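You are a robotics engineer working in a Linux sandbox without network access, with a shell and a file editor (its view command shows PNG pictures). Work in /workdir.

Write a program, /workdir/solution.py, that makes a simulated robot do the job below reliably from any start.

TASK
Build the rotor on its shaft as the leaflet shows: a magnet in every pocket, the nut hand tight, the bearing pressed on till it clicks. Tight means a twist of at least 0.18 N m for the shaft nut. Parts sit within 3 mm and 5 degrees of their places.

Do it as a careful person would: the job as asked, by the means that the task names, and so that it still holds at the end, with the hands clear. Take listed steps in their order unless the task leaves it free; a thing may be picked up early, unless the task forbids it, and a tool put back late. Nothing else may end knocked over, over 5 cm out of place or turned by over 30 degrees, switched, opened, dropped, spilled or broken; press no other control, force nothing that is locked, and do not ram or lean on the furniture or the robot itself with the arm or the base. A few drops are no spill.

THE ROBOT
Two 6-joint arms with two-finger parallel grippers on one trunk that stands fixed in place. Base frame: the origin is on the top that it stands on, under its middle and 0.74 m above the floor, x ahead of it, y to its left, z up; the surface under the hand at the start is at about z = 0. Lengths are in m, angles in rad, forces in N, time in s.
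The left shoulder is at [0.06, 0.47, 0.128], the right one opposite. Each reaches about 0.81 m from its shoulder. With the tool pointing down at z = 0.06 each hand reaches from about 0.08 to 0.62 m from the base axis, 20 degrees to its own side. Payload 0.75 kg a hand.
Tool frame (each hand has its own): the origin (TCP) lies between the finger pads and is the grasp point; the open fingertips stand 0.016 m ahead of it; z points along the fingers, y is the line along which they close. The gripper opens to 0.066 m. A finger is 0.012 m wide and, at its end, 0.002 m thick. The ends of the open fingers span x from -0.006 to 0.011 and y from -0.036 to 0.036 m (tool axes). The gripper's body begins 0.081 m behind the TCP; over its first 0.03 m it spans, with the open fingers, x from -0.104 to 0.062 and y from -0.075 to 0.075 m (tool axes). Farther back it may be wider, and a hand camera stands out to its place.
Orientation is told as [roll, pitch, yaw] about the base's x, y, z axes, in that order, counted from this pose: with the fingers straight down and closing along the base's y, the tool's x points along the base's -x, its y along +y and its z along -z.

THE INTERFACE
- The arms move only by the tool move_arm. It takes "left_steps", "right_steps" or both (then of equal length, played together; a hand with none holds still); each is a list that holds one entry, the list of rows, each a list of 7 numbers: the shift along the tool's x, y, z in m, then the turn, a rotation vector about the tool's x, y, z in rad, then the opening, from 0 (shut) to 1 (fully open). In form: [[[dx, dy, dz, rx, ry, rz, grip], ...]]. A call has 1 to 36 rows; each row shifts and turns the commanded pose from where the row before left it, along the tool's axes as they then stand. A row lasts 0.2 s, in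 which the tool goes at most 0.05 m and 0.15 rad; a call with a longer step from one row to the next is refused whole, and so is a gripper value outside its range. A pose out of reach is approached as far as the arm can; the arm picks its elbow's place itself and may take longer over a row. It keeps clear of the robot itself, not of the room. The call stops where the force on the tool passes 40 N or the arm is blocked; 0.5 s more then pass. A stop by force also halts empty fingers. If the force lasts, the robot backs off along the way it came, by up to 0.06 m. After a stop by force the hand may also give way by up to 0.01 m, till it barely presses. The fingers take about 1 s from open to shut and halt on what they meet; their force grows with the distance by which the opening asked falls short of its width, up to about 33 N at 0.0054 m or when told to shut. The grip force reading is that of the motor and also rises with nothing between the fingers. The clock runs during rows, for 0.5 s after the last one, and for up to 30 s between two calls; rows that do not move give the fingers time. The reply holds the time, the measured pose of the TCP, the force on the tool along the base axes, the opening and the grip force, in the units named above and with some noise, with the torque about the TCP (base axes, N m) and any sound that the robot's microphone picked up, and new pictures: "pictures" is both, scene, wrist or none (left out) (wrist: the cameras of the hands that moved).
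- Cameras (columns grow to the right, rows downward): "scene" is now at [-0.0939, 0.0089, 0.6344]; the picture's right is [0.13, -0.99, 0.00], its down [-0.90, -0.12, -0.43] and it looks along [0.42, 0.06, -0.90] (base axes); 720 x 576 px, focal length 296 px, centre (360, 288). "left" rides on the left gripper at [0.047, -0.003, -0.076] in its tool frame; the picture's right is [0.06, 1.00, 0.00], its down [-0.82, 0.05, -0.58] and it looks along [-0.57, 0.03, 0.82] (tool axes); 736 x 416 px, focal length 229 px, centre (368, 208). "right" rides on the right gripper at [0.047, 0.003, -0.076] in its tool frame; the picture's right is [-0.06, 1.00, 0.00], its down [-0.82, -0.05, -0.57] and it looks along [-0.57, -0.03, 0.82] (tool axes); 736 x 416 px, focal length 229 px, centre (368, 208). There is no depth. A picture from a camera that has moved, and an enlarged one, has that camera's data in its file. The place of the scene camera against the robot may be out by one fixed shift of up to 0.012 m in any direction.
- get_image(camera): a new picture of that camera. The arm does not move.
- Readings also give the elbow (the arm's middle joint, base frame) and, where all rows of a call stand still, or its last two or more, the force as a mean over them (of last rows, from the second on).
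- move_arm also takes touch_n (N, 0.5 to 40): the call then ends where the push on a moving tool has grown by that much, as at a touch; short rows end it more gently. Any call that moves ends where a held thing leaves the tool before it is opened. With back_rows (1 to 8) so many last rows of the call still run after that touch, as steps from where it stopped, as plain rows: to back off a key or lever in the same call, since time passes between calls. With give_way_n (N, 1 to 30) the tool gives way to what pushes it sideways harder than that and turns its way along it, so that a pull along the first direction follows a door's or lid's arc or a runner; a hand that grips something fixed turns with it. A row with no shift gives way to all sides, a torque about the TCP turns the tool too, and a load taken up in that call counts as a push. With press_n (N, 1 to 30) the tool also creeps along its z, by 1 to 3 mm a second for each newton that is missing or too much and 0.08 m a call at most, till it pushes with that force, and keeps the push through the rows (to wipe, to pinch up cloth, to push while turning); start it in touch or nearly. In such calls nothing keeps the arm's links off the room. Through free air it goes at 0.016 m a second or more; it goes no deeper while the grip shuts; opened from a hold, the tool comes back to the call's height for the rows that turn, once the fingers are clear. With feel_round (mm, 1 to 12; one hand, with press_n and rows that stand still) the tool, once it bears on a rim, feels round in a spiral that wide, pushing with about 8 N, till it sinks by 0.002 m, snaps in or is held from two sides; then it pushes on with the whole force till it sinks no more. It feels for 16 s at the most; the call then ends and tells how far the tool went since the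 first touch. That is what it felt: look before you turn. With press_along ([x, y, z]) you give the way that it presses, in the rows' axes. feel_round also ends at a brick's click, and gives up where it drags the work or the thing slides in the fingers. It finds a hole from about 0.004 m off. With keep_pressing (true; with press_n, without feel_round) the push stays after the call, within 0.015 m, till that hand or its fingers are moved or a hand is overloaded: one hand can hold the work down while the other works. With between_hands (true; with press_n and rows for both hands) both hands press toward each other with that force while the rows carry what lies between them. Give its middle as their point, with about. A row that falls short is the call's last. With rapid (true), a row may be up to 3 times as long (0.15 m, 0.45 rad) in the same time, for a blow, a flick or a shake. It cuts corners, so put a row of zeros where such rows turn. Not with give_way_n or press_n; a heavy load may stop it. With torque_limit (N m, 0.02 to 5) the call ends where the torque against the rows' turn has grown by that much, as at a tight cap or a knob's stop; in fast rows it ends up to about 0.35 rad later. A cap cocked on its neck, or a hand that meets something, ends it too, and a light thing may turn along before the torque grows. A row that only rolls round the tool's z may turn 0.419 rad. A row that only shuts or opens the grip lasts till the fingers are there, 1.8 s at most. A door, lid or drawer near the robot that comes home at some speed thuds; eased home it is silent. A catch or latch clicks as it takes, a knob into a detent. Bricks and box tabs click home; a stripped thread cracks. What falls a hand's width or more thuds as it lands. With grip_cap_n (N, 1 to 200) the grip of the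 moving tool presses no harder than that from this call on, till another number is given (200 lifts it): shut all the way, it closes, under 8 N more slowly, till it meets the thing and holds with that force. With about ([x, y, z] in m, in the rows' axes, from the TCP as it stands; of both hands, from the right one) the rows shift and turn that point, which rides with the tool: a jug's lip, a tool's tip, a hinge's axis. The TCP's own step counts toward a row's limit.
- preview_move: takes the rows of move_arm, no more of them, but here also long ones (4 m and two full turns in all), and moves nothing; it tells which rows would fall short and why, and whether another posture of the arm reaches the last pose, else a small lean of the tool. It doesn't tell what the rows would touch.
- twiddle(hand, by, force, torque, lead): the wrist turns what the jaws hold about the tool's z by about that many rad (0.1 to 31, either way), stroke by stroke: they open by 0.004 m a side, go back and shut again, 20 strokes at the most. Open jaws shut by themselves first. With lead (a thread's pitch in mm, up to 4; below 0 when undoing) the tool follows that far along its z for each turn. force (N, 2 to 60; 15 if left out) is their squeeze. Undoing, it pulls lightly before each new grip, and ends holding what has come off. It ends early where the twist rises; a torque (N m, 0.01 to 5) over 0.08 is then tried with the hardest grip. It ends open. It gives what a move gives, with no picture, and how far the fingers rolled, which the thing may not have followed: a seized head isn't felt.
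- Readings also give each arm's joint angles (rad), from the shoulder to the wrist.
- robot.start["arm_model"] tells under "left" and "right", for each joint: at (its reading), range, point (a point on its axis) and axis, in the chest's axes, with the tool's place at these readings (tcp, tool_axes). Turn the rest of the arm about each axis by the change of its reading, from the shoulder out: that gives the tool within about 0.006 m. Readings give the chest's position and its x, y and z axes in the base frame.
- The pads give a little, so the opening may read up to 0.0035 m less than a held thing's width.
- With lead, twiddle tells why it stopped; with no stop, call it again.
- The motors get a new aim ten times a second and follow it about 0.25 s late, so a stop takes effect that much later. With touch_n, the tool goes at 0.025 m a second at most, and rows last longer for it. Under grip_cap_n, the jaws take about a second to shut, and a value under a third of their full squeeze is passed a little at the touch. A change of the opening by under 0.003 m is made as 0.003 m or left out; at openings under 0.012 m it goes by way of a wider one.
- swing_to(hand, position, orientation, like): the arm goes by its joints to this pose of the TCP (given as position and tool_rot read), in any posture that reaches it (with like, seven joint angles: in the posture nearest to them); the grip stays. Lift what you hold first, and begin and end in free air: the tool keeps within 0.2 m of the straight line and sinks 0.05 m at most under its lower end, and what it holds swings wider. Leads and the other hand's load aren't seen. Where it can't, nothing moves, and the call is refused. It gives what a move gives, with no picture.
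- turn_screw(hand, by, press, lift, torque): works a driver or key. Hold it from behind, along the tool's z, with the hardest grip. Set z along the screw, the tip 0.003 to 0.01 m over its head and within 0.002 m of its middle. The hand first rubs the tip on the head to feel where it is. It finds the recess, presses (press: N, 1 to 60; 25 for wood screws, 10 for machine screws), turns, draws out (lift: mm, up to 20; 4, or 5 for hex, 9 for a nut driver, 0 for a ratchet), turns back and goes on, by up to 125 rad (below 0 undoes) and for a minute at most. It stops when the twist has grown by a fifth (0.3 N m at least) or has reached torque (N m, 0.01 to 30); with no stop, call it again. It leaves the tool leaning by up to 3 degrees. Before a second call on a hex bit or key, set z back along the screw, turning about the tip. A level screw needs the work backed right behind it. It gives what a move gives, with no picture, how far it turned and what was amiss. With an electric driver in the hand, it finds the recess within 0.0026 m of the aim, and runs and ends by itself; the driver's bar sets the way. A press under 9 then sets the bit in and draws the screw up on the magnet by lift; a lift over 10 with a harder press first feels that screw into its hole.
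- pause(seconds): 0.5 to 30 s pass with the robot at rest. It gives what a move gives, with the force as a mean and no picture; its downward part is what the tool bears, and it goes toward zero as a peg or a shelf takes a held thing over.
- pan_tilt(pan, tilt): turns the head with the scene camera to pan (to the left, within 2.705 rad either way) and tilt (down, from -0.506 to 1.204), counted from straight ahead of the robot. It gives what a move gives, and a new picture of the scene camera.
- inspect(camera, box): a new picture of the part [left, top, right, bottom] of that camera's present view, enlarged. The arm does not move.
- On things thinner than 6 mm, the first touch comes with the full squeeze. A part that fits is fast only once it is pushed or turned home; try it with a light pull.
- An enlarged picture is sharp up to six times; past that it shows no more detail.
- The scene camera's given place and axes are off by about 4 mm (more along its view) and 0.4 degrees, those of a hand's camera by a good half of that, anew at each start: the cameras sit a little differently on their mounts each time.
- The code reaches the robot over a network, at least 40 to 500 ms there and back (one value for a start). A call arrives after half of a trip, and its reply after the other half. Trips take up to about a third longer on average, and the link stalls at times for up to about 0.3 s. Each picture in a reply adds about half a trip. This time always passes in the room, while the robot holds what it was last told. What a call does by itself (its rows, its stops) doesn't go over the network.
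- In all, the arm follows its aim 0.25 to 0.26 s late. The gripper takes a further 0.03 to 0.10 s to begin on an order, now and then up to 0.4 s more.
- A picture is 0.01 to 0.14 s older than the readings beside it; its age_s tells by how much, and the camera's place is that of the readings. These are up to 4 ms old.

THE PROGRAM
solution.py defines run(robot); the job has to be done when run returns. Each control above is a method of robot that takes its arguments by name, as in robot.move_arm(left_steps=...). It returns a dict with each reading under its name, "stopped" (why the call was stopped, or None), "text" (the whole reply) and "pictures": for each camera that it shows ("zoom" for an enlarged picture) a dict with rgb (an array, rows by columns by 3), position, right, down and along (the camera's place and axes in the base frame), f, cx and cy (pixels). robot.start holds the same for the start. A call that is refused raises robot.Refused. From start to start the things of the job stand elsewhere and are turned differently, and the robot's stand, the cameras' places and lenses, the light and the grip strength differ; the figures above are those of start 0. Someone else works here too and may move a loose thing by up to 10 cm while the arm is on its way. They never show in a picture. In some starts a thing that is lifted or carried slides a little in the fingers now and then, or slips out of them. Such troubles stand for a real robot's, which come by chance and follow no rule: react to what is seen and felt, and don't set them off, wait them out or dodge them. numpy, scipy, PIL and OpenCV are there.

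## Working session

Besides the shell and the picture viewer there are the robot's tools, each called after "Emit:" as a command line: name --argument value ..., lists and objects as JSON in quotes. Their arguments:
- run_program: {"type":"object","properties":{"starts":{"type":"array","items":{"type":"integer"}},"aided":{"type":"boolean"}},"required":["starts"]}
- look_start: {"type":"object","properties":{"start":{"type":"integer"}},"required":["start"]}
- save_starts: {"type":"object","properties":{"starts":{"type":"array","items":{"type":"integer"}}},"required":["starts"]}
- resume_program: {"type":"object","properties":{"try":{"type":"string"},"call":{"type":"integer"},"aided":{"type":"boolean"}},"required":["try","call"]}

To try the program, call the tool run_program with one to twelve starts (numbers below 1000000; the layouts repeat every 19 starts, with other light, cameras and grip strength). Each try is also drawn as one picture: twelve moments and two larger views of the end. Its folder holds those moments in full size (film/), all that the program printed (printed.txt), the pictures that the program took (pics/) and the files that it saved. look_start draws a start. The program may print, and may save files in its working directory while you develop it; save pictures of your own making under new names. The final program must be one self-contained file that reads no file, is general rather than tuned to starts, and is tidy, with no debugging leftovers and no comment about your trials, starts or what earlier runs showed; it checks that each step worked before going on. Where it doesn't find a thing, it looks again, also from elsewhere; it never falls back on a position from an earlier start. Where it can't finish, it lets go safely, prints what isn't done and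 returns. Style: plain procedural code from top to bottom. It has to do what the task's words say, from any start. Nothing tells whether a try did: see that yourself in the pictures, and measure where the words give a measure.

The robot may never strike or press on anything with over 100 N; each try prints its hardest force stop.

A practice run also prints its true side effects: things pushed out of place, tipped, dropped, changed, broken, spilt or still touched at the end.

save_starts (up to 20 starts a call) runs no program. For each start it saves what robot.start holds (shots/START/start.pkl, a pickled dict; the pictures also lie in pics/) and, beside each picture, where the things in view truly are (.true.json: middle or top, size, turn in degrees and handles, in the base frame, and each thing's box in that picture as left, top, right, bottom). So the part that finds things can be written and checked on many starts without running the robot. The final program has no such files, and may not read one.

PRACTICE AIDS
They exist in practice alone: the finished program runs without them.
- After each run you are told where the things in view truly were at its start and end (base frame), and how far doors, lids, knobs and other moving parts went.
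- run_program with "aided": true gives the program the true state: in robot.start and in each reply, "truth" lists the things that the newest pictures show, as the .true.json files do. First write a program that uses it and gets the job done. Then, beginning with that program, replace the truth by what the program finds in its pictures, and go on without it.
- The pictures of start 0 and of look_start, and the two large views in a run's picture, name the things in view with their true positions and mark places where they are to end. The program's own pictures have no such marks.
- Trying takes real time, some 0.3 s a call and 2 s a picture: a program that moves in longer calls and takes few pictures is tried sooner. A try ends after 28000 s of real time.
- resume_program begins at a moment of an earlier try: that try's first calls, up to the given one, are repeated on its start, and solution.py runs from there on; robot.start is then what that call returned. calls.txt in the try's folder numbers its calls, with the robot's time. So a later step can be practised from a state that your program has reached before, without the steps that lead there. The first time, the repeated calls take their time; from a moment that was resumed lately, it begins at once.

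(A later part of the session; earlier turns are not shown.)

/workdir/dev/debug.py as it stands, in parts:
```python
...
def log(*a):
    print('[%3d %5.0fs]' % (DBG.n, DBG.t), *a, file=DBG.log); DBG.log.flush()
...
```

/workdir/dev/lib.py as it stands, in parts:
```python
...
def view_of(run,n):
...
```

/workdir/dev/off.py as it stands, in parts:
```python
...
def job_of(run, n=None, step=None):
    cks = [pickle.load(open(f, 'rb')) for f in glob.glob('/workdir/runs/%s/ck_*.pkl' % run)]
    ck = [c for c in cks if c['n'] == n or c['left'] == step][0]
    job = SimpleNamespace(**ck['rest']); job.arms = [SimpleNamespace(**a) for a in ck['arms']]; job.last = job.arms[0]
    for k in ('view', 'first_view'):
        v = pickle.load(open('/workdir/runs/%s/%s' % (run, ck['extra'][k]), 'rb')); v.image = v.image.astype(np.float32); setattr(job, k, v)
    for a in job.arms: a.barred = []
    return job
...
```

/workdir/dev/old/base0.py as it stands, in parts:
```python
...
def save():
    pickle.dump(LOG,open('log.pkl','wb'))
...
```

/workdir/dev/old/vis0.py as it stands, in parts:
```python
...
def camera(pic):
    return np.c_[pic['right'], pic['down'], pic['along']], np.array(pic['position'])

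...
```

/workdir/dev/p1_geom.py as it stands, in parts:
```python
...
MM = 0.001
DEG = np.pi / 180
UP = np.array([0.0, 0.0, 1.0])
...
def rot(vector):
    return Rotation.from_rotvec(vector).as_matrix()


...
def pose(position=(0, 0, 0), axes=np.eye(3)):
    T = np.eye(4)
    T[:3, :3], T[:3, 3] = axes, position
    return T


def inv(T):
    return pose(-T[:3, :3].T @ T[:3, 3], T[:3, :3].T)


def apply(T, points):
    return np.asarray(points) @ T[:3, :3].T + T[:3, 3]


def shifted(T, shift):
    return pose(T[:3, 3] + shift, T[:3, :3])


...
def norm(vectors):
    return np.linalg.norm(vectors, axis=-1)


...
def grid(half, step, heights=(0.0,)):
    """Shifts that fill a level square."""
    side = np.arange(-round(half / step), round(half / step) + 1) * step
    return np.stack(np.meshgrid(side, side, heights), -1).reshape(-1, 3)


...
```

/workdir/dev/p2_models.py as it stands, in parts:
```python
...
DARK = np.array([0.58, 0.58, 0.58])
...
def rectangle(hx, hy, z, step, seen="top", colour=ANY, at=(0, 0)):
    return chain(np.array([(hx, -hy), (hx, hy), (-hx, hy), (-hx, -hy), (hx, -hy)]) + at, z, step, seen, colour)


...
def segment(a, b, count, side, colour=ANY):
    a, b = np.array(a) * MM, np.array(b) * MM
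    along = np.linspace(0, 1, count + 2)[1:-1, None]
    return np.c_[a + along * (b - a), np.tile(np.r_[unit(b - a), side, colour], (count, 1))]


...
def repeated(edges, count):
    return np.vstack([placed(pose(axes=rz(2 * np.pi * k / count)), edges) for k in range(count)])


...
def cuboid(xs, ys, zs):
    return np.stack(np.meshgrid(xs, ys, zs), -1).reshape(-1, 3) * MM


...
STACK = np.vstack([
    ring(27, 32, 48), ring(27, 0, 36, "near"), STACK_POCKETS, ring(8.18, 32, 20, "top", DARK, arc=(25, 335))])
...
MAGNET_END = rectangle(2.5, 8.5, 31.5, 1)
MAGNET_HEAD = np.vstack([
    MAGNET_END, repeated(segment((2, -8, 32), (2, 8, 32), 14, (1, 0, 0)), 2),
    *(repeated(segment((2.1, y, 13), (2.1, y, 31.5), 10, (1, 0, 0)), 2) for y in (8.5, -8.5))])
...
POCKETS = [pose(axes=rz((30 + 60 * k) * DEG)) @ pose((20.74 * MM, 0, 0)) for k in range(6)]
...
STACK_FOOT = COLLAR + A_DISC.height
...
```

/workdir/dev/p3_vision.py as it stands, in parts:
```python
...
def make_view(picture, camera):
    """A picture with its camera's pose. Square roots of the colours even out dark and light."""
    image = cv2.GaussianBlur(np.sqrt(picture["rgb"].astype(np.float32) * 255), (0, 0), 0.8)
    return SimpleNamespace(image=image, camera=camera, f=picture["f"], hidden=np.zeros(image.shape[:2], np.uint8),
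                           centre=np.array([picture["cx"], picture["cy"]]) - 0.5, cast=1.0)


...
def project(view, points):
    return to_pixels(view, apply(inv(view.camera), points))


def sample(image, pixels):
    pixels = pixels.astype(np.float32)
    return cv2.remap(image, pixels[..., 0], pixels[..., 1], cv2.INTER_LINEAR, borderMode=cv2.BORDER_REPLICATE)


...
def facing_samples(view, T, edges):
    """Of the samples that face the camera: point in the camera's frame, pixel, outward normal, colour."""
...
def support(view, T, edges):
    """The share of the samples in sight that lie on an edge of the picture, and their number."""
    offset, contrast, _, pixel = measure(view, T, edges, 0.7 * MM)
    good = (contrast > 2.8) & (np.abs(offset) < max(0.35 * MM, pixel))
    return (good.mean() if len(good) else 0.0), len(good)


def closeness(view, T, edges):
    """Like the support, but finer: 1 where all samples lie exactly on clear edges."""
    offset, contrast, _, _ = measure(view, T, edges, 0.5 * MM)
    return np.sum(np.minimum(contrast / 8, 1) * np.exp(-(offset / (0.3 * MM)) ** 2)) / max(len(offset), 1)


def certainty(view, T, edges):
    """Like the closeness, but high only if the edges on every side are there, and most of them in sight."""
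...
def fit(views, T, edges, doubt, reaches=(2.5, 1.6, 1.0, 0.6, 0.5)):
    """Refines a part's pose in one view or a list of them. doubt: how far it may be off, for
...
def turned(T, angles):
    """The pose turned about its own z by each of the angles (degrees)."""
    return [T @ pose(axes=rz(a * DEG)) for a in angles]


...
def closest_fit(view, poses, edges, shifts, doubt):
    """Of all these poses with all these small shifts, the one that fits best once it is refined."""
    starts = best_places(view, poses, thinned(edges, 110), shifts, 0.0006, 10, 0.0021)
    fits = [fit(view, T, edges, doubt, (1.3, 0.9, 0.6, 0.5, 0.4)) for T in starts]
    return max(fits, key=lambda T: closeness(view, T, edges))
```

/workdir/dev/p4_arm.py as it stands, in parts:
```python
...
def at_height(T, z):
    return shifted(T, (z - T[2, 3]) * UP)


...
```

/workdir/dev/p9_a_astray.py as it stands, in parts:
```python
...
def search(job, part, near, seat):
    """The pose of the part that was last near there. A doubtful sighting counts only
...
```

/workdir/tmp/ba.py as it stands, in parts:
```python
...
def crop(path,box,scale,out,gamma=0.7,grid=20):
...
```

```bash
cd /workdir; grep -H ' pocket ' runs/0[4-7]*/log.txt | awk '{print $1,$2,$(NF-4),$(NF-3),$(NF-2),$(NF-1),$NF}' > /tmp/pk.txt; wc -l /tmp/pk.txt; sort -k5 -n /tmp/pk.txt | head -50; cat dev/p9_a_astray.py
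```

```text
258 /tmp/pk.txt
runs/068_start1054/log.txt:[309 882s] 116 124 0.56 0.33 1
runs/040_start113/log.txt:[291 420s] 218 159 0.58 0.60 17
runs/052_start132/log.txt:[213 329s] 56 186 0.58 0.31 2
runs/052_start129/log.txt:[157 236s] 185 162 0.60 0.38 0
runs/068_start1054/log.txt:[348 948s] 226 166 0.60 0.71 14
runs/067_start1054/log.txt:[424 756s] 230 176 0.63 0.76 14
runs/040_start109/log.txt:[169 292s] 174 155 0.64 0.38 0
runs/052_start127/log.txt:[155 225s] 173 160 0.64 0.34 0
runs/052_start127/log.txt:[254 347s] 163 147 0.64 0.35 1
runs/069_start141/log.txt:[242 383s] 205 182 0.64 0.39 2
runs/040_start107/log.txt:[263 402s] 157 139 0.65 0.36 1
runs/052_start124/log.txt:[308 443s] 59 177 0.65 0.29 2
runs/054_start1035/log.txt:[356 551s] 184 171 0.65 0.42 1
runs/069_start137/log.txt:[153 264s] 181 165 0.65 0.38 2
runs/040_start115/log.txt:[309 448s] 162 175 0.66 0.37 2
runs/052_start130/log.txt:[343 592s] 242 191 0.66 0.65 1
runs/052_start133/log.txt:[278 448s] 152 157 0.66 0.35 2
runs/069_start135/log.txt:[271 378s] 210 179 0.66 0.34 1
runs/069_start138/log.txt:[624 975s] 163 174 0.66 0.35 0
runs/052_start122/log.txt:[320 643s] 170 179 0.67 0.38 1
runs/069_start134/log.txt:[310 441s] 174 185 0.67 0.38 2
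runs/069_start141/log.txt:[194 304s] 167 150 0.67 0.36 2
runs/052_start128/log.txt:[354 590s] 147 144 0.68 0.33 1
runs/052_start129/log.txt:[327 459s] 193 170 0.68 0.32 1
runs/052_start132/log.txt:[393 681s] 127 137 0.68 0.39 1
runs/069_start135/log.txt:[237 335s] 204 179 0.68 0.42 2
runs/069_start135/log.txt:[398 593s] 163 154 0.68 0.38 1
runs/069_start136/log.txt:[340 498s] 178 170 0.68 0.38 2
runs/069_start140/log.txt:[167 253s] 173 143 0.68 0.29 2
runs/069_start141/log.txt:[280 442s] 141 147 0.68 0.36 1
runs/069_start143/log.txt:[344 547s] 170 156 0.68 0.38 1
runs/040_start111/log.txt:[277 522s] 176 146 0.69 0.36 2
runs/052_start125/log.txt:[154 258s] 192 165 0.69 0.39 1
runs/052_start128/log.txt:[249 423s] 192 169 0.69 0.41 2
runs/054_start1024/log.txt:[213 333s] 175 157 0.69 0.39 1
runs/067_start1054/log.txt:[226 365s] 200 169 0.69 0.40 1
runs/069_start138/log.txt:[663 1031s] 172 161 0.69 0.35 2
runs/069_start139/log.txt:[353 533s] 162 156 0.69 0.38 1
runs/069_start144/log.txt:[158 216s] 158 142 0.69 0.36 1
runs/040_start106/log.txt:[200 294s] 234 174 0.70 0.36 2
runs/040_start106/log.txt:[328 471s] 181 168 0.70 0.39 2
runs/040_start108/log.txt:[229 384s] 209 165 0.70 0.38 2
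runs/040_start111/log.txt:[351 650s] 209 154 0.70 0.58 1
runs/040_start96/log.txt:[394 600s] 145 150 0.70 0.37 1
runs/052_start128/log.txt:[167 292s] 154 141 0.70 0.37 1
runs/069_start142/log.txt:[293 410s] 248 185 0.70 0.75 17
runs/069_start145/log.txt:[239 414s] 188 159 0.70 0.34 1
runs/069_start145/log.txt:[304 516s] 228 172 0.70 0.58 1
runs/072_start1072/log.txt:[336 486s] 179 163 0.70 0.43 0
runs/040_start106/log.txt:[296 429s] 190 186 0.71 0.34 0
# ---------------------------------------------------------------- parts that have been moved or dropped


def survey(job):
    """Looks at the table from the head, with the arms out of the way."""
    for arm in job.arms:
        park(arm)
    job.robot.pan_tilt(pan=job.head[0], tilt=job.head[1])
    return scene_view(job.robot)


def new_things(job):
    """The places where the head's view differs from its first one, other than by what the work explains."""
    for solid in job.homes + loose_solids(job) + job.built:
        hide(job.view, solid, 7)
    for sheet in job.sheets:
        hide(job.view, sheet, 16)
    points = grid(0.5, 0.002) + (0.2, 0, 0.006)
    side = int(np.sqrt(len(points)))
    first, now = (sample(view.image, project(view, points.reshape(side, side, 3)))
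                  for view in (job.first_view, job.view))
    change = cv2.blur(norm(now - first * np.median(now / (first + 1e-6), (0, 1))).astype(np.float32), (3, 3)).ravel()
    new = (change > 14) & in_sight(job.view, project(job.view, points))
    count, labels = cv2.connectedComponents(cv2.dilate(new.reshape(side, side).astype(np.uint8), np.ones((5, 5))))
    blobs = [points[new & (labels.ravel() == k)] for k in range(1, count)]
    return [blob.mean(0) * (1, 1, 0) for blob in blobs if len(blob) > 8]


def viewpoints(job, centre, height, least_room):
    """The hand that is best placed to look at the centre, and two poses for it that look from different sides.
    No poses if there is no room for them."""
    solids, options = obstacles(job), []
    for arm, yaw, back in product(job.arms, np.arange(0, 360, 30) * DEG, (0.035, 0.11)):
        T = hand_pose(centre + rz(yaw) @ (-back, 0, height), yaw)
        past_rotor = np.linspace(centre + 0.005 * UP, apply(T, arm.mount[:3, 3]), 30)[5:]
        blocked = min(clearance(solids, past_rotor) - 0.015, 0) * (centre[2] < COLLAR - 0.005)
        T = within_reach(arm, T) if spare_reach(arm, T) > -0.06 else T
        room_left = room(arm, T, FULL_GAP, solids)
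        if room_left > least_room:
            options.append((merit(room_left) + 0.3 * blocked - 0.4 * back + 0.002 * (arm is job.last), arm, yaw, T))
    pairs = [(min(a[0], b[0]) + 0.3 * a[0] + 0.02 * (50 * DEG < abs(wrap(a[2] - b[2])) < 130 * DEG), a[1], [a[3], b[3]])
             for a, b in permutations(options, 2) if a[1] is b[1]]
    return max(pairs, key=lambda pair: pair[0], default=(0, None, []))[1:]


def resting(part, centre, leaning, spin):
    """Poses that differ by a turn about the vertical, in which the part rests on the centre's height
    with its middle over the centre."""
    turns = [0] if leaning == 0 and part.name not in ("magnet", "nut") else range(0, 360, 10)
    axes = rot((0, leaning * DEG, 0)) @ rz(spin * DEG)
    poses = [pose(axes=rz(a * DEG) @ axes) @ pose(-part.height / 2 * UP) for a in turns]
    return [shifted(T, centre - apply(T, part.solid)[:, 2].min() * UP) for T in poses]


def lies_flat(P):
    return np.abs(P[2, :3]).max() > np.cos(5 * DEG)


def guesses(views, part, centre, half, heights):
    """The part's likeliest pose for each of the ways in which it may lean."""
    edges, pixel = thinned(ANY_WAY[part.name], 90), 0.0018 if half < 0.05 else 0.0025
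    spins = {"magnet": range(0, 180, 30 if half < 0.05 else 90), "nut": (0, 30)}.get(part.name, (0,))
    return [best_places(views, resting(part, centre, leaning, spin), edges, grid(half, pixel, heights), pixel)[0]
            for leaning, spin in [(0, 0), *product(range(15, 91, 15) if half < 0.05 else (90,), spins)]]


def aligned(view, part, P):
    """The view, with its camera shifted by the few millimetres that put the part at P."""
    seen = best_places(view, [P], thinned(ANY_WAY[part.name], 90), grid(0.004, 0.001), 0.0012)[0]
    return SimpleNamespace(**dict(vars(view), camera=P @ inv(seen) @ view.camera))


def plainness(view, P):
    """Whether the faces of a magnet at this pose look right: without edges on them, the upper one not yellow."""
    faces = placed(P, MAGNET_FACES)
    upper_face = faces[faces[:, 8] > faces[:, 8].max() - 0.01, :3]
    pixels = project(view, faces[np.sum(faces[:, 6:9] * unit(view.camera[:3, 3] - faces[:, :3]), 1) > 0.25, :3])[None]
    slopes = [norm(sample(view.image, pixels + step) - sample(view.image, pixels - step)) for step in np.eye(2)]
    return np.clip(1.25 - 1.5 * np.mean(np.hypot(*slopes) > 10), 0, 1) * (warmth_at(view, upper_face) < 1.45)


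def likeness(view, part, P):
    """How surely the view shows the part at about this pose."""
    edges = ANY_WAY[part.name]
    if apply(inv(P), view.camera[:3, 3])[2] < 0:
        P = overturned(part, P)
    P = fit(view, P, edges, (1.5, 1.5, 1.5, 1, 1, 1.5), (1.5, 1, 0.6, 0.5))
    return certainty(view, P, edges) * (plainness(view, P) if part is A_MAGNET else coloured_like(view, part, P))


def plausibility(job, part, P):
    """Falls with each grip that has failed at this place, where the shaft would pierce a ring
    other than through its bore, and where a magnet would float or be sunk in anything but a slot."""
    middle = apply(P, part.height / 2 * UP)
    untried = 0.7 ** sum(norm(middle - place) < 0.008 for place, _ in job.failed)
    if part is not A_MAGNET:
        off_axis, level = norm((middle - job.stand[:3, 3])[:2]), abs(P[2, 2])
        return untried * (off_axis > max(0.008, 0.8 * part.radius * level) or off_axis < 0.005 and level > 0.9)
    points = apply(P, MAGNET_FACES[:, :3])
    outside_slots = points[points[:, 2] > A_TRAY.height] if abs(P[2, 2]) > 0.9 else points
    solids = [ConvexHull(solid - 0.05 * UP * (solid[:, 2:] == 0)).equations
              for solid in fixtures(job) + job.built + loose_solids(job)]
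    gap = min(points[:, 2].min(), clearance(solids, outside_slots))
    return untried * np.exp(-(max(abs(gap) - 0.0025, 0) / 0.007) ** 2)


def identify(job, part, views, centre, half, heights):
    """A certainty and the pose of the part in these views. It counts in a pose's favour
    if it lies flat, and if the views agree on it as they are."""
    results = []
    for guess in guesses(views, part, centre, half, heights):
        tilt_doubt = 1 if lies_flat(guess) else 8
        for trust, pair in ((1, views), (0.9, [aligned(view, part, guess) for view in views])):
            P = fit(pair, guess, ANY_WAY[part.name], (3, 3, 3, tilt_doubt, tilt_doubt, 8), (3, 2, 1.5, 1, 0.7))
            shares = [likeness(view, part, P) for view in pair]
            weight = trust * plausibility(job, part, P) * (1 if lies_flat(P) else 0.82)
            results.append((weight * (sum(shares) + min(shares)) / 3, P))
    share, P = max(results, key=lambda entry: entry[0])
    log('look_for', part.name, centre / MM, half, '%.2f' % share, xyh(P), (apply(P, part.height / 2 * UP) / MM).round(), truth_of(part, P))  #D
    return share, P if P[2, 2] >= 0 else overturned(part, P)


def look_for(job, part, centre, half, heights=(0, 0.003, 0.013)):
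    """Looks from two sides for the part, however it lies, within half of the centre. Gives a certainty and its pose."""
    height = 0.06 + max(heights) + max(half, part.height)
    arm, poses = viewpoints(job, centre, height, -0.005 if half < 0.05 else 0.02)
    if not poses:
        return 0, pose()
    use(job, arm)
    arm.opening, views = FULL_GAP, []
    for T in poses:
        if not gets_to(arm, T):
            arm.barred.append(T)
            return look_for(job, part, centre, half, heights)
        command(arm, [])
        views.append(hand_view(arm, centre + (np.median(heights) + 0.013) * UP, half + part.radius + 0.012))
        for solid in loose_solids(job) + job.built * int(centre[2] == 0):
            hide(views[-1], solid, 3)
    return identify(job, part, views, centre, half, heights)


def places_to_look(job, part, near, seat):
    """Where the part may be, the likeliest places first: centre, half width and heights of each."""
    def by_distance(places):
        in_reach = [place for place in places if 0.14 < min(norm(place - arm.points[0]) for arm in job.arms) < 0.66]
        return sorted((place * (1, 1, 0) for place in in_reach), key=lambda place: norm(place - near))

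    if part is A_MAGNET:
        on_stand = [(job.stand[:3, 3] + STACK_TOP * UP, 0.025, (-0.008, 0))]
    else:
        on_stand = [(seat[:3, 3], 0.009, np.arange(0, SHAFT_TIP - seat[2, 3], 0.012)),
                    (job.stand[:3, 3] + min(seat[2, 3], NUT_SEAT) * UP, 0.025, (0,))]
    if near[2] > COLLAR and norm(near[:2] - seat[:2, 3]) < 0.05:
        yield from on_stand
    elif near[2] < 0.05:
        yield near * (1, 1, 0), 0.025
    job.view = survey(job)
    for solid in loose_solids(job) + job.built:
        hide(job.view, solid)
    alike = [] if part is A_MAGNET else locate(job.view, part, CELLS, CELL / 2, 0.002, 3)
    likely = [P[:3, 3] for share, P in alike if share > 0.7 and coloured_like(job.view, part, P)]
    changed = new_things(job)
    log('new things', np.round(np.array(by_distance(changed)) / MM).tolist(), 'near', near / MM, ['%.2f %s' % (s, xyh(P)[:2]) for s, P in alike])  #D
    seen = []
    for places in (likely, changed + [near], [P[:3, 3] for _, P in alike], [home.mean(0) for home in job.homes]):
        for place in by_distance(places)[:7]:
            if all(norm(place - other) > 0.012 for other in seen):
                seen.append(place)
                yield place, 0.025
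    yield from on_stand
    for cell in by_distance(CELLS):
        yield cell, CELL / 2


def search(job, part, near, seat):
    """The pose of the part that was last near there. A doubtful sighting counts only
    if it is off the rotor and no better one turns up."""
    best = 0, None
    for looks, place in enumerate(places_to_look(job, part, near, seat)):
        share, P = look_for(job, part, *place)
        if share > max(best[0], 0.5 * on_rotor(job, P)):
            best = share, P
        if best[0] > max(0.37, 0.54 - 0.012 * looks):
            return best[1]
    raise Trouble("the %s is not to be seen where a hand can get it" % part.name)


def fetch(job, part, P):
    """Grips the part as it lies and puts it on a bare place, upright if it can.
    Gives its pose then, or None if no hand gets hold of it."""
    plan = plan_fetch(job, part, P)
    arm, T, edges, middle = plan.arm, plan.tool, ANY_WAY[part.name], part.height / 2 * UP
    log('fetch', arm.name, '%.3f' % plan.worth, xyh(T), '%.1f' % (plan.gap / MM), plan.sets_up, xyh(pose(axes=plan.turn @ P[:3, :3])))  #D
    job.failed.append((apply(P, middle), T[:3, 1]))
    if plan.worth < -0.015:
        return None
    use(job, arm)
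    arm.opening = plan.gap
    arrived = gets_to(arm, shifted(T, -0.055 * T[:3, 2]))
    for back, doubt in ((0.055, 0.012), (0.025, 0.004)):
        if arrived:
            move(arm, shifted(T, -back * T[:3, 2]), 0.01)
            settle(arm, shifted(T, -back * T[:3, 2]), (1.5, 2, 1), 3)
        if not is_at(arm, shifted(T, -back * T[:3, 2]), 0.01):
            arm.barred.append(T)
            return fetch(job, part, P)
        view = hand_view(arm, apply(P, middle), max(part.radius, part.height / 2) + doubt)
        seen = best_places(view, [P], thinned(edges, 110), grid(doubt, 0.001, (-0.002, 0, 0.002)), 0.001)[0]
        seen = fit(view, seen, edges, (3, 3, 1, 1.5, 1.5, 3), (1.5, 1, 0.6, 0.5))
        log('again', '%.2f' % certainty(view, seen, edges), (difference(seen, P) / U).round(1), truth_of(part, seen))  #D
        if certainty(view, seen, edges) > 0.35:
            shift = apply(seen, middle) - apply(P, middle)
            T, P = shifted(T, shift), shifted(P, shift)
    if touch_down(arm, T, T[:3, 2], 0.008):
        move(arm, shifted(arm.tool, 0.001 * UP), learn=False)
    if arm.tool[2, 3] > T[2, 3] + 0.008:
        arm.barred.append(T)
    set_opening(arm, 0)
    state(arm, 'shut', T)  #D
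    held = inv(arm.tool) @ P
    held[1, 3] -= apply(held, middle)[1]
    if arm.gap < 0.002 or not lifts(arm, UP if on_rotor(job, P) else -T[:3, 2]):
        let_go(arm, plan.gap)
        return None
    job.failed.clear()
    return put_down(job, arm, part, held, plan.turn @ P[:3, :3], plan.gap)


def recover(job, part, near, seat):
    """Finds the part that was last near there, and sees to it that it stands upright and free on the table."""
    for _ in range(12):
        P = seen = search(job, part, near, seat)
        upright = levelled(part, P)
        elsewhere = norm(upright[:3, 3] - near) > 0.025
        cramped = max(rooms(job, arm, part, upright, 0.025).max() for arm in job.arms) < ENOUGH
        try:
            if lean(P) > 3 * DEG or P[2, 3] > 0.007 or cramped or not elsewhere:
                P = fetch(job, part, P)
        except Slipped:
            log('SLIPPED in fetch', xyh(job.last.tool))  #D
            near = job.last.tool[:3, 3]
            let_go(job.last, FULL_GAP if job.last.tool[2, 3] > 0.1 else open_for(part))
            continue
        if P is None:
            near = apply(seen, part.height / 2 * UP)
        elif abs(P[2, 2]) < 0.9:
            near = apply(P, part.height / 2 * UP)
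        else:
            job.lying[part.name].append(levelled(part, P))
            return
    raise Trouble("the %s cannot be stood up" % part.name)


def turn_over(job, part):
    """Turns the part that stands on the table onto its edge, and from there onto its other face."""
    P, sided = overturned(part, job.lying[part.name].pop()), SimpleNamespace(**dict(vars(part), sided=True))
    for _ in range(4):
        try:
            P = fetch(job, sided, P)
        except Slipped:
            log('SLIPPED in turn_over', xyh(job.last.tool))  #D
            let_go(job.last, open_for(part))
            return
        if P is None:
            return
        if P[2, 2] > 0.9:
            job.lying[part.name].append(levelled(part, P))
            return
```

```bash
cd /workdir; cat > /tmp/pk.py <<'E'
exec(open('/workdir/dev/lib.py').read())
import re, os
rows=[]
for lg in sorted(glob.glob('runs/0[2-7]*/log.txt')):
    run=lg.split('/')[1]; k=None
    if not os.path.exists('runs/%s/meta.pkl'%run): continue
    for l in open(lg):
        m=re.search(r'===== magnet (\d)',l)
        if m: k=int(m.group(1))-1
        m=re.match(r'\[ *(\d+) .*?\] pocket (.*)',l)
        if m and k is not None:
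            n=int(m.group(1))
            try: v,meta=view_of(run,n)
            except Exception as e: continue
            its=[i for i in meta['items'] if len(i[2])==len(STACK)]
            if not its: continue
            T=its[0][1]
            rows.append(dict(run=run,n=n,k=k,T=T,log=m.group(2),view=SimpleNamespace(**dict(vars(v),image=np.round(v.image).astype(np.uint8))),share=its[0][0][0]))
print(len(rows))
pickle.dump(rows,open('/tmp/pk.pkl','wb'))
E
python3 /tmp/pk.py
```

```text
673
```

```bash
cd /workdir; cat > /tmp/pk2.py <<'E'
exec(open('/workdir/dev/off.py').read())
import json
from PIL import Image, ImageDraw
def load(path):
    d=json.load(open(path+'.json'))
    for k in ('position','right','down','along'): d[k]=np.array(d[k])
    d['rgb']=np.array(Image.open(path+'.png').convert('RGB'))
    return d
rows=pickle.load(open('/tmp/pk.pkl','rb'))
# the failed look
job=job_of('072_start1072',304); arm=job.arms[1]
import pickle
p=load('runs/071_start1072/pics/363_zoom')
st=pickle.load(open('runs/072_start1072/meta.pkl','rb'))[304]
v=make_view(p,st['camera']); stack=at_height(job.stand,STACK_FOOT)
T=closest_fit(v,turned(stack,range(-4,5,2)),STACK,grid(0.008,0.001,np.arange(-6,7)*0.001),(3,3,3,0.5,0.5,3))
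print(support(v,T,STACK))
rows.append(dict(run='071_1072',n=363,k=4,T=T,log='BAD',view=v,share=1))
RIM=rectangle(2.73, 8.76, 32, 1, "top", DARK)
END=rectangle(2.3, 8.3, 32, 1, "top", -DARK)
def seam(view,pocket):
    out=[]
    for along,across,half,length in (((0,1,0),(1,0,0),2.73,6.5),((1,0,0),(0,1,0),8.76,1.5)):
        for s in (1,-1):
            pts=(np.linspace(-length,length,9)[:,None,None]*along+s*(half+np.arange(-1.6,1.3,0.1))[:,None]*across+(0,0,32))*MM
            prof=np.median(sample(view.image,project(view,apply(pocket,pts))).mean(-1),0)
            i=3+prof[3:-3].argmin()
            out.append(1-prof[i]/min(prof[:i].max(),prof[i:].max()))
    return np.array(out)
for r in rows:
    v=r['view']; v.image=v.image.astype(np.float32); P=r['T']@POCKETS[r['k']]
    r['rim']=certainty(v,P,RIM); r['seam']=seam(v,P); r['P']=P
    patches = [apply(P, cuboid(xs, np.arange(-6, 7), [32])) for xs in ((-1.5, 0, 1.5), (-4.2, 4))]
    inside, around = (np.median(sample(v.image, project(v, patch)[None])) for patch in patches)
    sc=[closeness(v, shifted(P, z * MM * UP), MAGNET_END) for z in range(25)]
    r['light']=inside/around; r['sc']=(max(sc[:4]),max(sc[4:]),np.argmax(sc))
print(rows[-1]['sc'],rows[-1]['light'],rows[-1]['rim'],rows[-1]['seam'])
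def show(rs,name):
    M=Image.new('RGB',(8*215,200*((len(rs)+7)//8)))
    for i,r in enumerate(rs):
        v=r['view']; c=project(v,apply(r['P'],np.array([(0,0,0.032)])))[0]; s=v.f/norm(apply(r['P'],(0,0,0.032))-v.camera[:3,3])*0.017
        im=Image.fromarray(np.clip(v.image**2/255,0,255).astype(np.uint8)).crop((int(c[0]-s),int(c[1]-s*.8),int(c[0]+s),int(c[1]+s*1.06))).resize((215,200))
        ImageDraw.Draw(im).text((2,2),'%s %d\nrim %.2f light %.2f\n%s\n%.2f %.2f %d'%(r['run'],r['n'],r['rim'],r['light'],r['seam'],*r['sc']),fill='yellow')
        M.paste(im,(i%8*215,i//8*200))
    M.save(name)
lit=[r for r in rows if r['light']>0.7]
print(np.percentile([r['rim'] for r in lit],[0,1,2,5,10,50]), np.percentile([np.sort(r['seam'])[0] for r in lit],[0,1,2,5,10,50]),np.percentile([np.sort(r['seam'])[1] for r in lit],[0,1,2,5,10,50]))
show(sorted(lit,key=lambda r:r['rim'])[:24]+sorted(lit,key=lambda r:r['seam'][:2].min())[:24],'/tmp/ev.png')
E
python3 /tmp/pk2.py
```

```text
(np.float64(0.61), 200)
(np.float64(0.3743574688438979), np.float64(0.5006346762411493), np.int64(19)) 0.9933393 0.03386425525142827 [0.   0.01 0.01 0.01]
[0.   0.62 0.78 0.86 0.93 0.99] [-0.    0.01  0.02  0.04  0.06  0.17] [0.   0.11 0.13 0.17 0.2  0.28]
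```

View /tmp/ev.png

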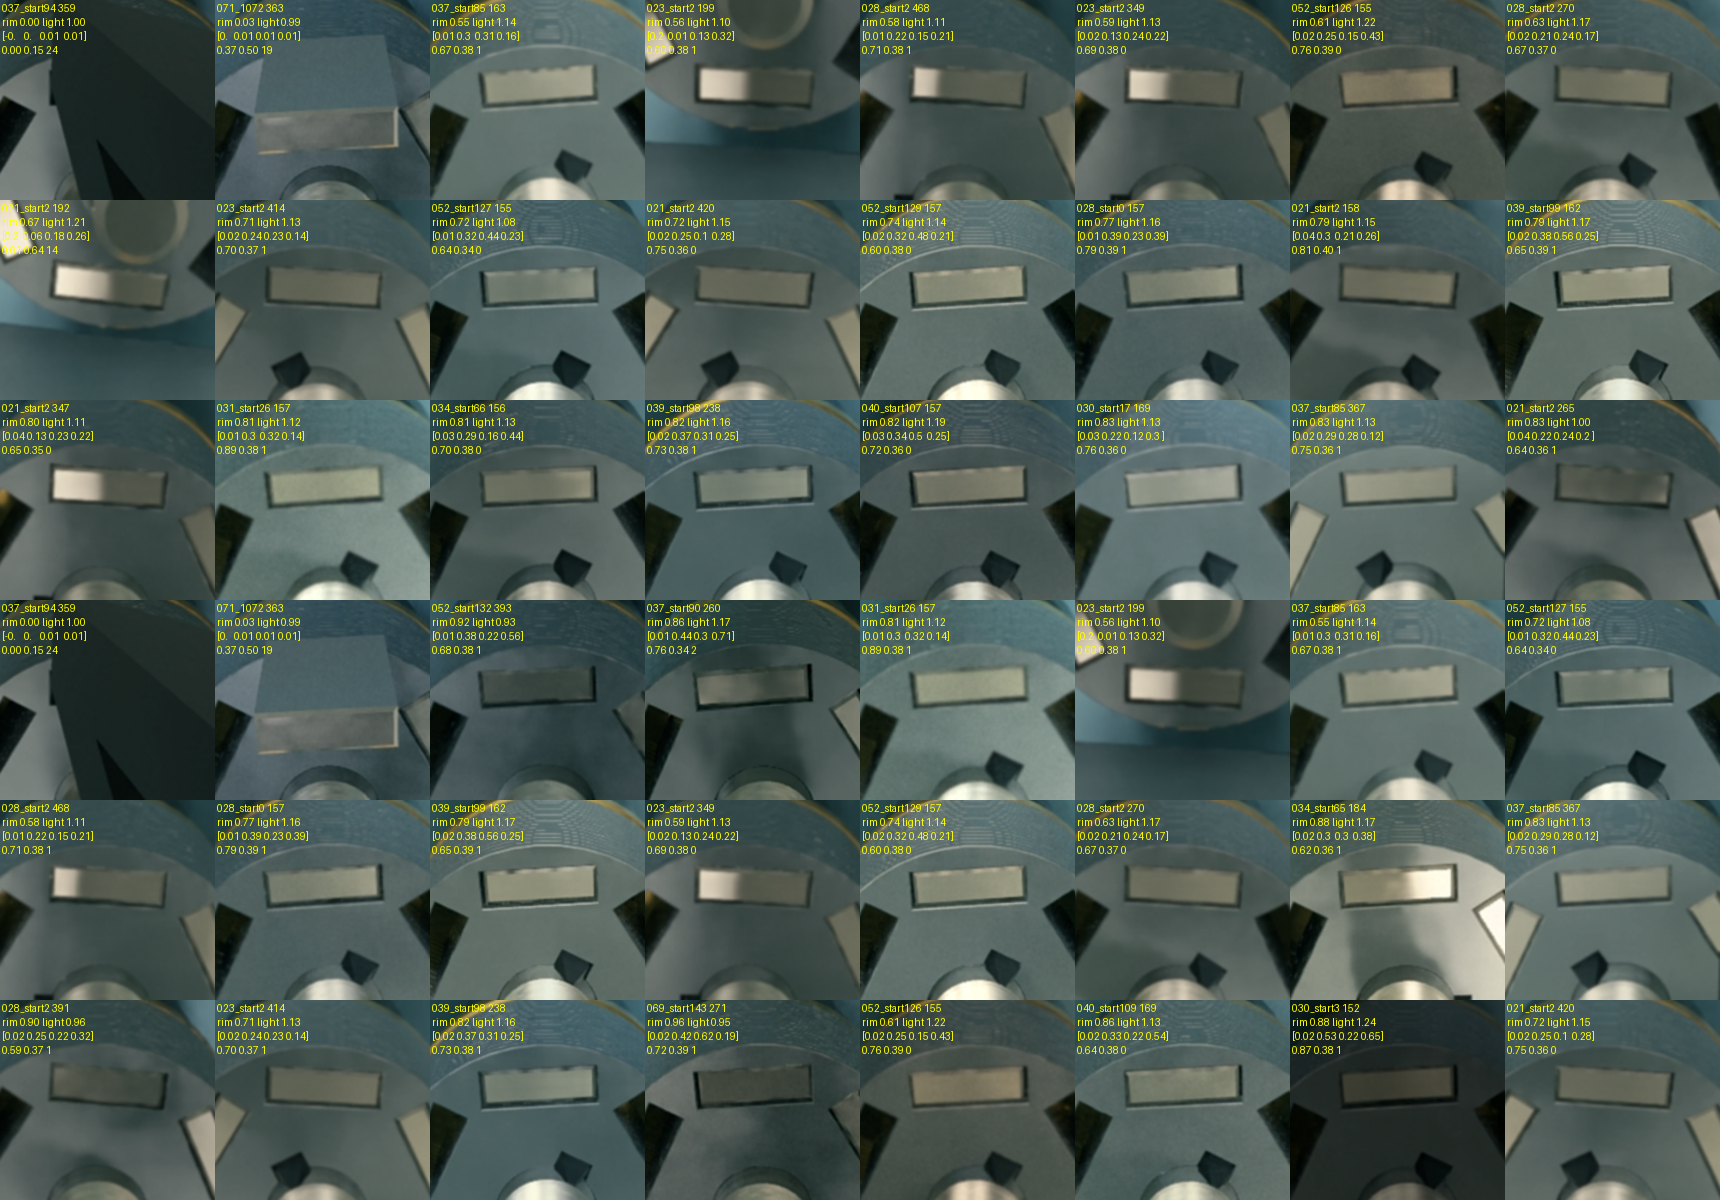

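```bash
cd /workdir; cat > /tmp/hm.py <<'E'
exec(open('/workdir/dev/lib.py').read())
import re, os
rows=[]
num=lambda s:np.array([float(x) for x in re.findall(r'-?\d+\.?\d*(?:e-?\d+)?',s)])
for lg in sorted(glob.glob('runs/0[3-7]*/log.txt')):
    run=lg.split('/')[1]
    if not os.path.exists('runs/%s/meta.pkl'%run): continue
    L=open(lg).read().split('\n')
    for i,l in enumerate(L):
        m=re.match(r'\[ *(\d+) .*?\] held magnet (\S+) (\S+) \[(.*?)\] in hand \[(.*?)\] at \[(.*?)\](.*)',l)
        if not m or i+1>=len(L) or '] stack' not in L[i+1]: continue
        n=int(m.group(1))
        try: v,meta=view_of(run,n)
        except Exception as e: continue
        if not meta['items']: continue
        T=meta['items'][0][1]; ch=num(m.group(4))
        before=pose(T[:3,3]-ch[:3]*MM, rot(ch[3:]*DEG).T@T[:3,:3])
        truth=None
        m2=re.match(r'.*stack \S+ \[(.*?)\] TRUE \[(.*?)\]',L[i+1])
        if 'TRUE' in m.group(7) and m2:
            off=num(m2.group(1))[:3]+(0,0,16)-num(m2.group(2))
            t=num(m.group(7).split(']')[0])+off
            if norm(t*MM-apply(meta['arm']['tool']@T,(0,0,0.016)))<0.02: truth=apply(inv(meta['arm']['tool']),t*MM)
        v.camera=meta['arm']['mount']; v.hidden[:]=0
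        rows.append(dict(run=run,n=n,T=T,before=before,ch=ch,share=float(m.group(2)),truth=truth,tilt=m.group(7),view=SimpleNamespace(**dict(vars(v),image=np.round(v.image).astype(np.uint8)))))
print(len(rows))
pickle.dump(rows,open('/tmp/hm.pkl','wb'))
for r in rows:
    err=None if r['truth'] is None else (apply(r['T'],(0,0,0.016))-r['truth'])/MM
    if np.abs(r['ch']).max()>3 or r['share']<0.6 or err is not None and np.abs(err).max()>2.2: print(r['run'],r['n'],r['share'],r['ch'],'z %.1f'%(r['T'][2,3]/MM),'err',err,r['tilt'].split(']')[-1])
E
python3 /tmp/hm.py
```

```text
730
030_start16 360 0.76 [-0.2 -0.1 12.7  0.   0.3 -2. ] z 44.2 err [-0.95  0.84  2.48]  -180.0 tilt 4
030_start16 369 0.88 [-0.3  0.1  0.6 -0.1  0.2  1.6] z 44.7 err [-1.33  0.74  2.75]  178.0 tilt 2
030_start16 409 0.77 [-0.5  0.1  5.   0.1  0.5  0. ] z 35.9 err [ 0.51  0.25 -0.69]  -120.0
031_start20 201 0.69 [-0.1 -0.   4.7  0.   0.2  0.3] z 34.7 err [-0.06  0.05  0.84]  60.0 tilt 1
034_start20 188 0.76 [-0.5  0.1  3.5  0.   0.5 -0.1] z 34.0 err [ 0.99  0.37 -0.57]  0.0
037_start95 449 0.74 [-0.1  0.   3.7  0.   0.   0.1] z 32.6 err [0.35 0.22 0.13]  0.0 tilt 1
039_start104 181 0.64 [-0.6  0.   3.1  0.1  0.7  0.3] z 33.5 err [ 0.24  0.52 -0.37]  0.0
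040_start110 205 0.77 [-0.5  0.1  1.5  0.1  0.5 -0.1] z 32.5 err [ 1.49  0.26 -2.38]  0.0
040_start116 207 0.74 [-0.6 -0.1  3.1 -0.   0.5 -0.1] z 33.4 err [ 1.33 -0.33 -0.47]  0.0 tilt 1
046_start1013 444 0.76 [-0.4  0.   0.6  0.   0.1 -0.1] z 29.9 err [ 0.47 -0.47 -2.37]  -120.0
054_start1024 367 0.73 [-0.3 -0.2 16.  -0.   0.5 -0.7] z 46.9 err [-1.72  0.18  3.88]  0.0 tilt 2
054_start1024 379 0.86 [-0.   0.   0.1 -0.2  0.2  0.4] z 47.0 err [-0.85  0.65  3.64]  -1.0 tilt 1
069_start139 269 0.71 [-0.   0.   4.5 -0.  -0.1 -0.2] z 34.0 err [ 0.59  0.28 -0.46]  120.0 tilt 1
073_start1072 273 0.61 [-0.5 -0.  15.8 -0.   0.4  0.3] z 46.3 err [-1.53 -0.63  3.18]  0.0 tilt 4
073_start1072 286 0.82 [-0.3 -0.   1.2 -0.2  0.4 -0.1] z 47.6 err [-0.89 -0.5   4.04]  0.0 tilt 1
```

```bash
cd /workdir; cat > /tmp/hm2.py <<'E'
exec(open('/workdir/dev/off.py').read())
from PIL import Image, ImageDraw
from multiprocessing import Pool
U=np.repeat([MM,DEG],3)
rows=[r for r in pickle.load(open('/tmp/hm.pkl','rb')) if r['truth'] is not None]
FOOT=np.vstack([repeated(segment((2.5,-8,0.5),(2.5,8,0.5),14,(1,0,0)),2),*(repeated(segment((2.1,y,0.5),(2.1,y,13),7,(1,0,0)),2) for y in (8.5,-8.5))])
def est(view,held,edges):
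    slides=np.arange(-3,18,1.5); results=[]
    for z in slides:
        T=fit(view,shifted(held,(0,0,z*MM)),edges,(0.4,0.5,1.5,0.5,0.5,1.5),(1,0.6,0.5,0.4))
        results.append((closeness(view,T,edges)-0.01*min(abs(z),8),T))
    return results
def one(i):
    r=rows[i]; v=SimpleNamespace(**dict(vars(r['view']),image=r['view'].image.astype(np.float32)))
    return [est(v,r['before'],e) for e in (MAGNET_HEAD,np.vstack([MAGNET_HEAD,FOOT]))]
with Pool(8) as p: out=p.map(one,range(len(rows)))
errs=[[],[]]; big=[]
for r,o in zip(rows,out):
    e=[]
    for k in (0,1):
        s,T=max(o[k],key=lambda x:x[0]); e.append((s,(apply(T,(0,0,0.016))-r['truth'])/MM,T)); errs[k].append(e[-1][1])
    if np.abs(r['ch']).max()>3 or np.abs(e[1][1]).max()>2.4 or e[1][0]<0.55 or r['T'][2,3]>0.04:
        print(r['run'],r['n'],'%.2f'%e[0][0],e[0][1],'| %.2f'%e[1][0],e[1][1])
        if r['T'][2,3]>0.04:
            big.append((r,e))
            for k in (0,1): print('     ',' '.join('%.0f:%.2f'%(T[2,3]/MM,s) for s,T in o[k][7:]))
for k in (0,1): print(np.mean(errs[k],0),np.std(errs[k],0))
M=Image.new('RGB',(3*560,2*560))
for i,(r,e) in enumerate(big[:6]):
    v=r['view']; T=e[0][2]; c=project(v,apply(T,np.array([(0,0,0.02)])))[0]; s=110
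    im=Image.fromarray(np.clip(v.image.astype(float)**2/255,0,255).astype(np.uint8)).crop((int(c[0]-s),int(c[1]-s),int(c[0]+s),int(c[1]+s))).resize((560,560),Image.BICUBIC); d=ImageDraw.Draw(im)
    for k,col in ((0,'red'),(1,'yellow')):
        for q in (facing_samples(v,e[k][2],np.vstack([MAGNET_HEAD,FOOT]))[1]+0.5-np.floor(c-s))*560/(2*s): d.ellipse((*(q-1),*(q+1)),fill=col)
    M.paste(im,(i%3*560,i//3*560))
M.save('/tmp/ev.png')
E
nproc; time python3 /tmp/hm2.py
```

```text
2
030_start16 360 0.75 [-1.18  0.92  3.08] | 0.67 [-1.07  0.86  2.77]
      42:0.43 42:0.43 44:0.75 44:0.75 45:0.75 46:0.49 47:0.36
      42:0.41 43:0.65 44:0.66 44:0.66 44:0.67 45:0.67 47:0.33
030_start16 369 0.88 [-1.31  0.75  2.71] | 0.84 [-1.43  0.59  2.17]
      51:0.42 52:0.40 53:0.43 55:0.38 55:0.36 57:0.23 58:0.19
      51:0.45 52:0.45 53:0.46 54:0.44 57:0.27 57:0.28 58:0.28
030_start16 409 0.77 [ 0.5   0.25 -0.68] | 0.79 [ 0.67  0.27 -0.51]
031_start20 201 0.69 [-0.09  0.05  0.86] | 0.75 [-0.13  0.05  0.75]
034_start20 188 0.76 [ 0.97  0.36 -0.53] | 0.66 [ 1.01  0.36 -0.47]
037_start95 449 0.72 [0.34 0.21 0.16] | 0.70 [0.37 0.16 0.21]
039_start104 181 0.64 [ 0.28  0.54 -0.41] | 0.67 [ 0.72  0.43 -1.99]
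040_start116 207 0.74 [ 1.32 -0.32 -0.44] | 0.77 [ 1.05 -0.3  -0.77]
054_start1024 367 0.73 [-1.72  0.18  3.87] | 0.66 [-1.65  0.08  3.92]
      38:0.42 39:0.40 42:0.27 45:0.45 47:0.73 47:0.73 47:0.73
      39:0.34 39:0.34 42:0.24 45:0.36 47:0.65 47:0.65 47:0.66
054_start1024 379 0.86 [-0.86  0.66  3.64] | 0.80 [-0.93  0.63  3.67]
      55:0.34 55:0.33 56:0.29 57:0.27 60:0.10 61:0.10 63:0.08
      55:0.39 55:0.39 57:0.30 57:0.28 60:0.19 62:0.18 64:0.16
069_start139 269 0.70 [ 0.58  0.29 -0.43] | 0.68 [ 0.52  0.25 -0.48]
073_start1072 273 0.61 [-1.51 -0.62  3.17] | 0.47 [-0.92 -0.29  1.75]
      38:0.28 41:0.19 42:0.42 44:0.43 46:0.60 46:0.61 47:0.61
      38:0.21 40:0.12 42:0.35 43:0.35 45:0.47 46:0.43 46:0.44
073_start1072 286 0.82 [-0.88 -0.51  4.  ] | 0.76 [-0.81 -0.33  3.69]
      54:0.35 54:0.34 56:0.31 57:0.26 58:0.24 61:0.11 62:0.10
      54:0.42 54:0.40 55:0.42 57:0.35 58:0.32 61:0.22 64:0.22
[ 0.54  0.02 -0.51] [0.49 0.41 0.75]
[ 0.45  0.01 -0.57] [0.49 0.41 0.71]
real	0m58.125s
user	1m51.144s
sys	0m1.030s
```

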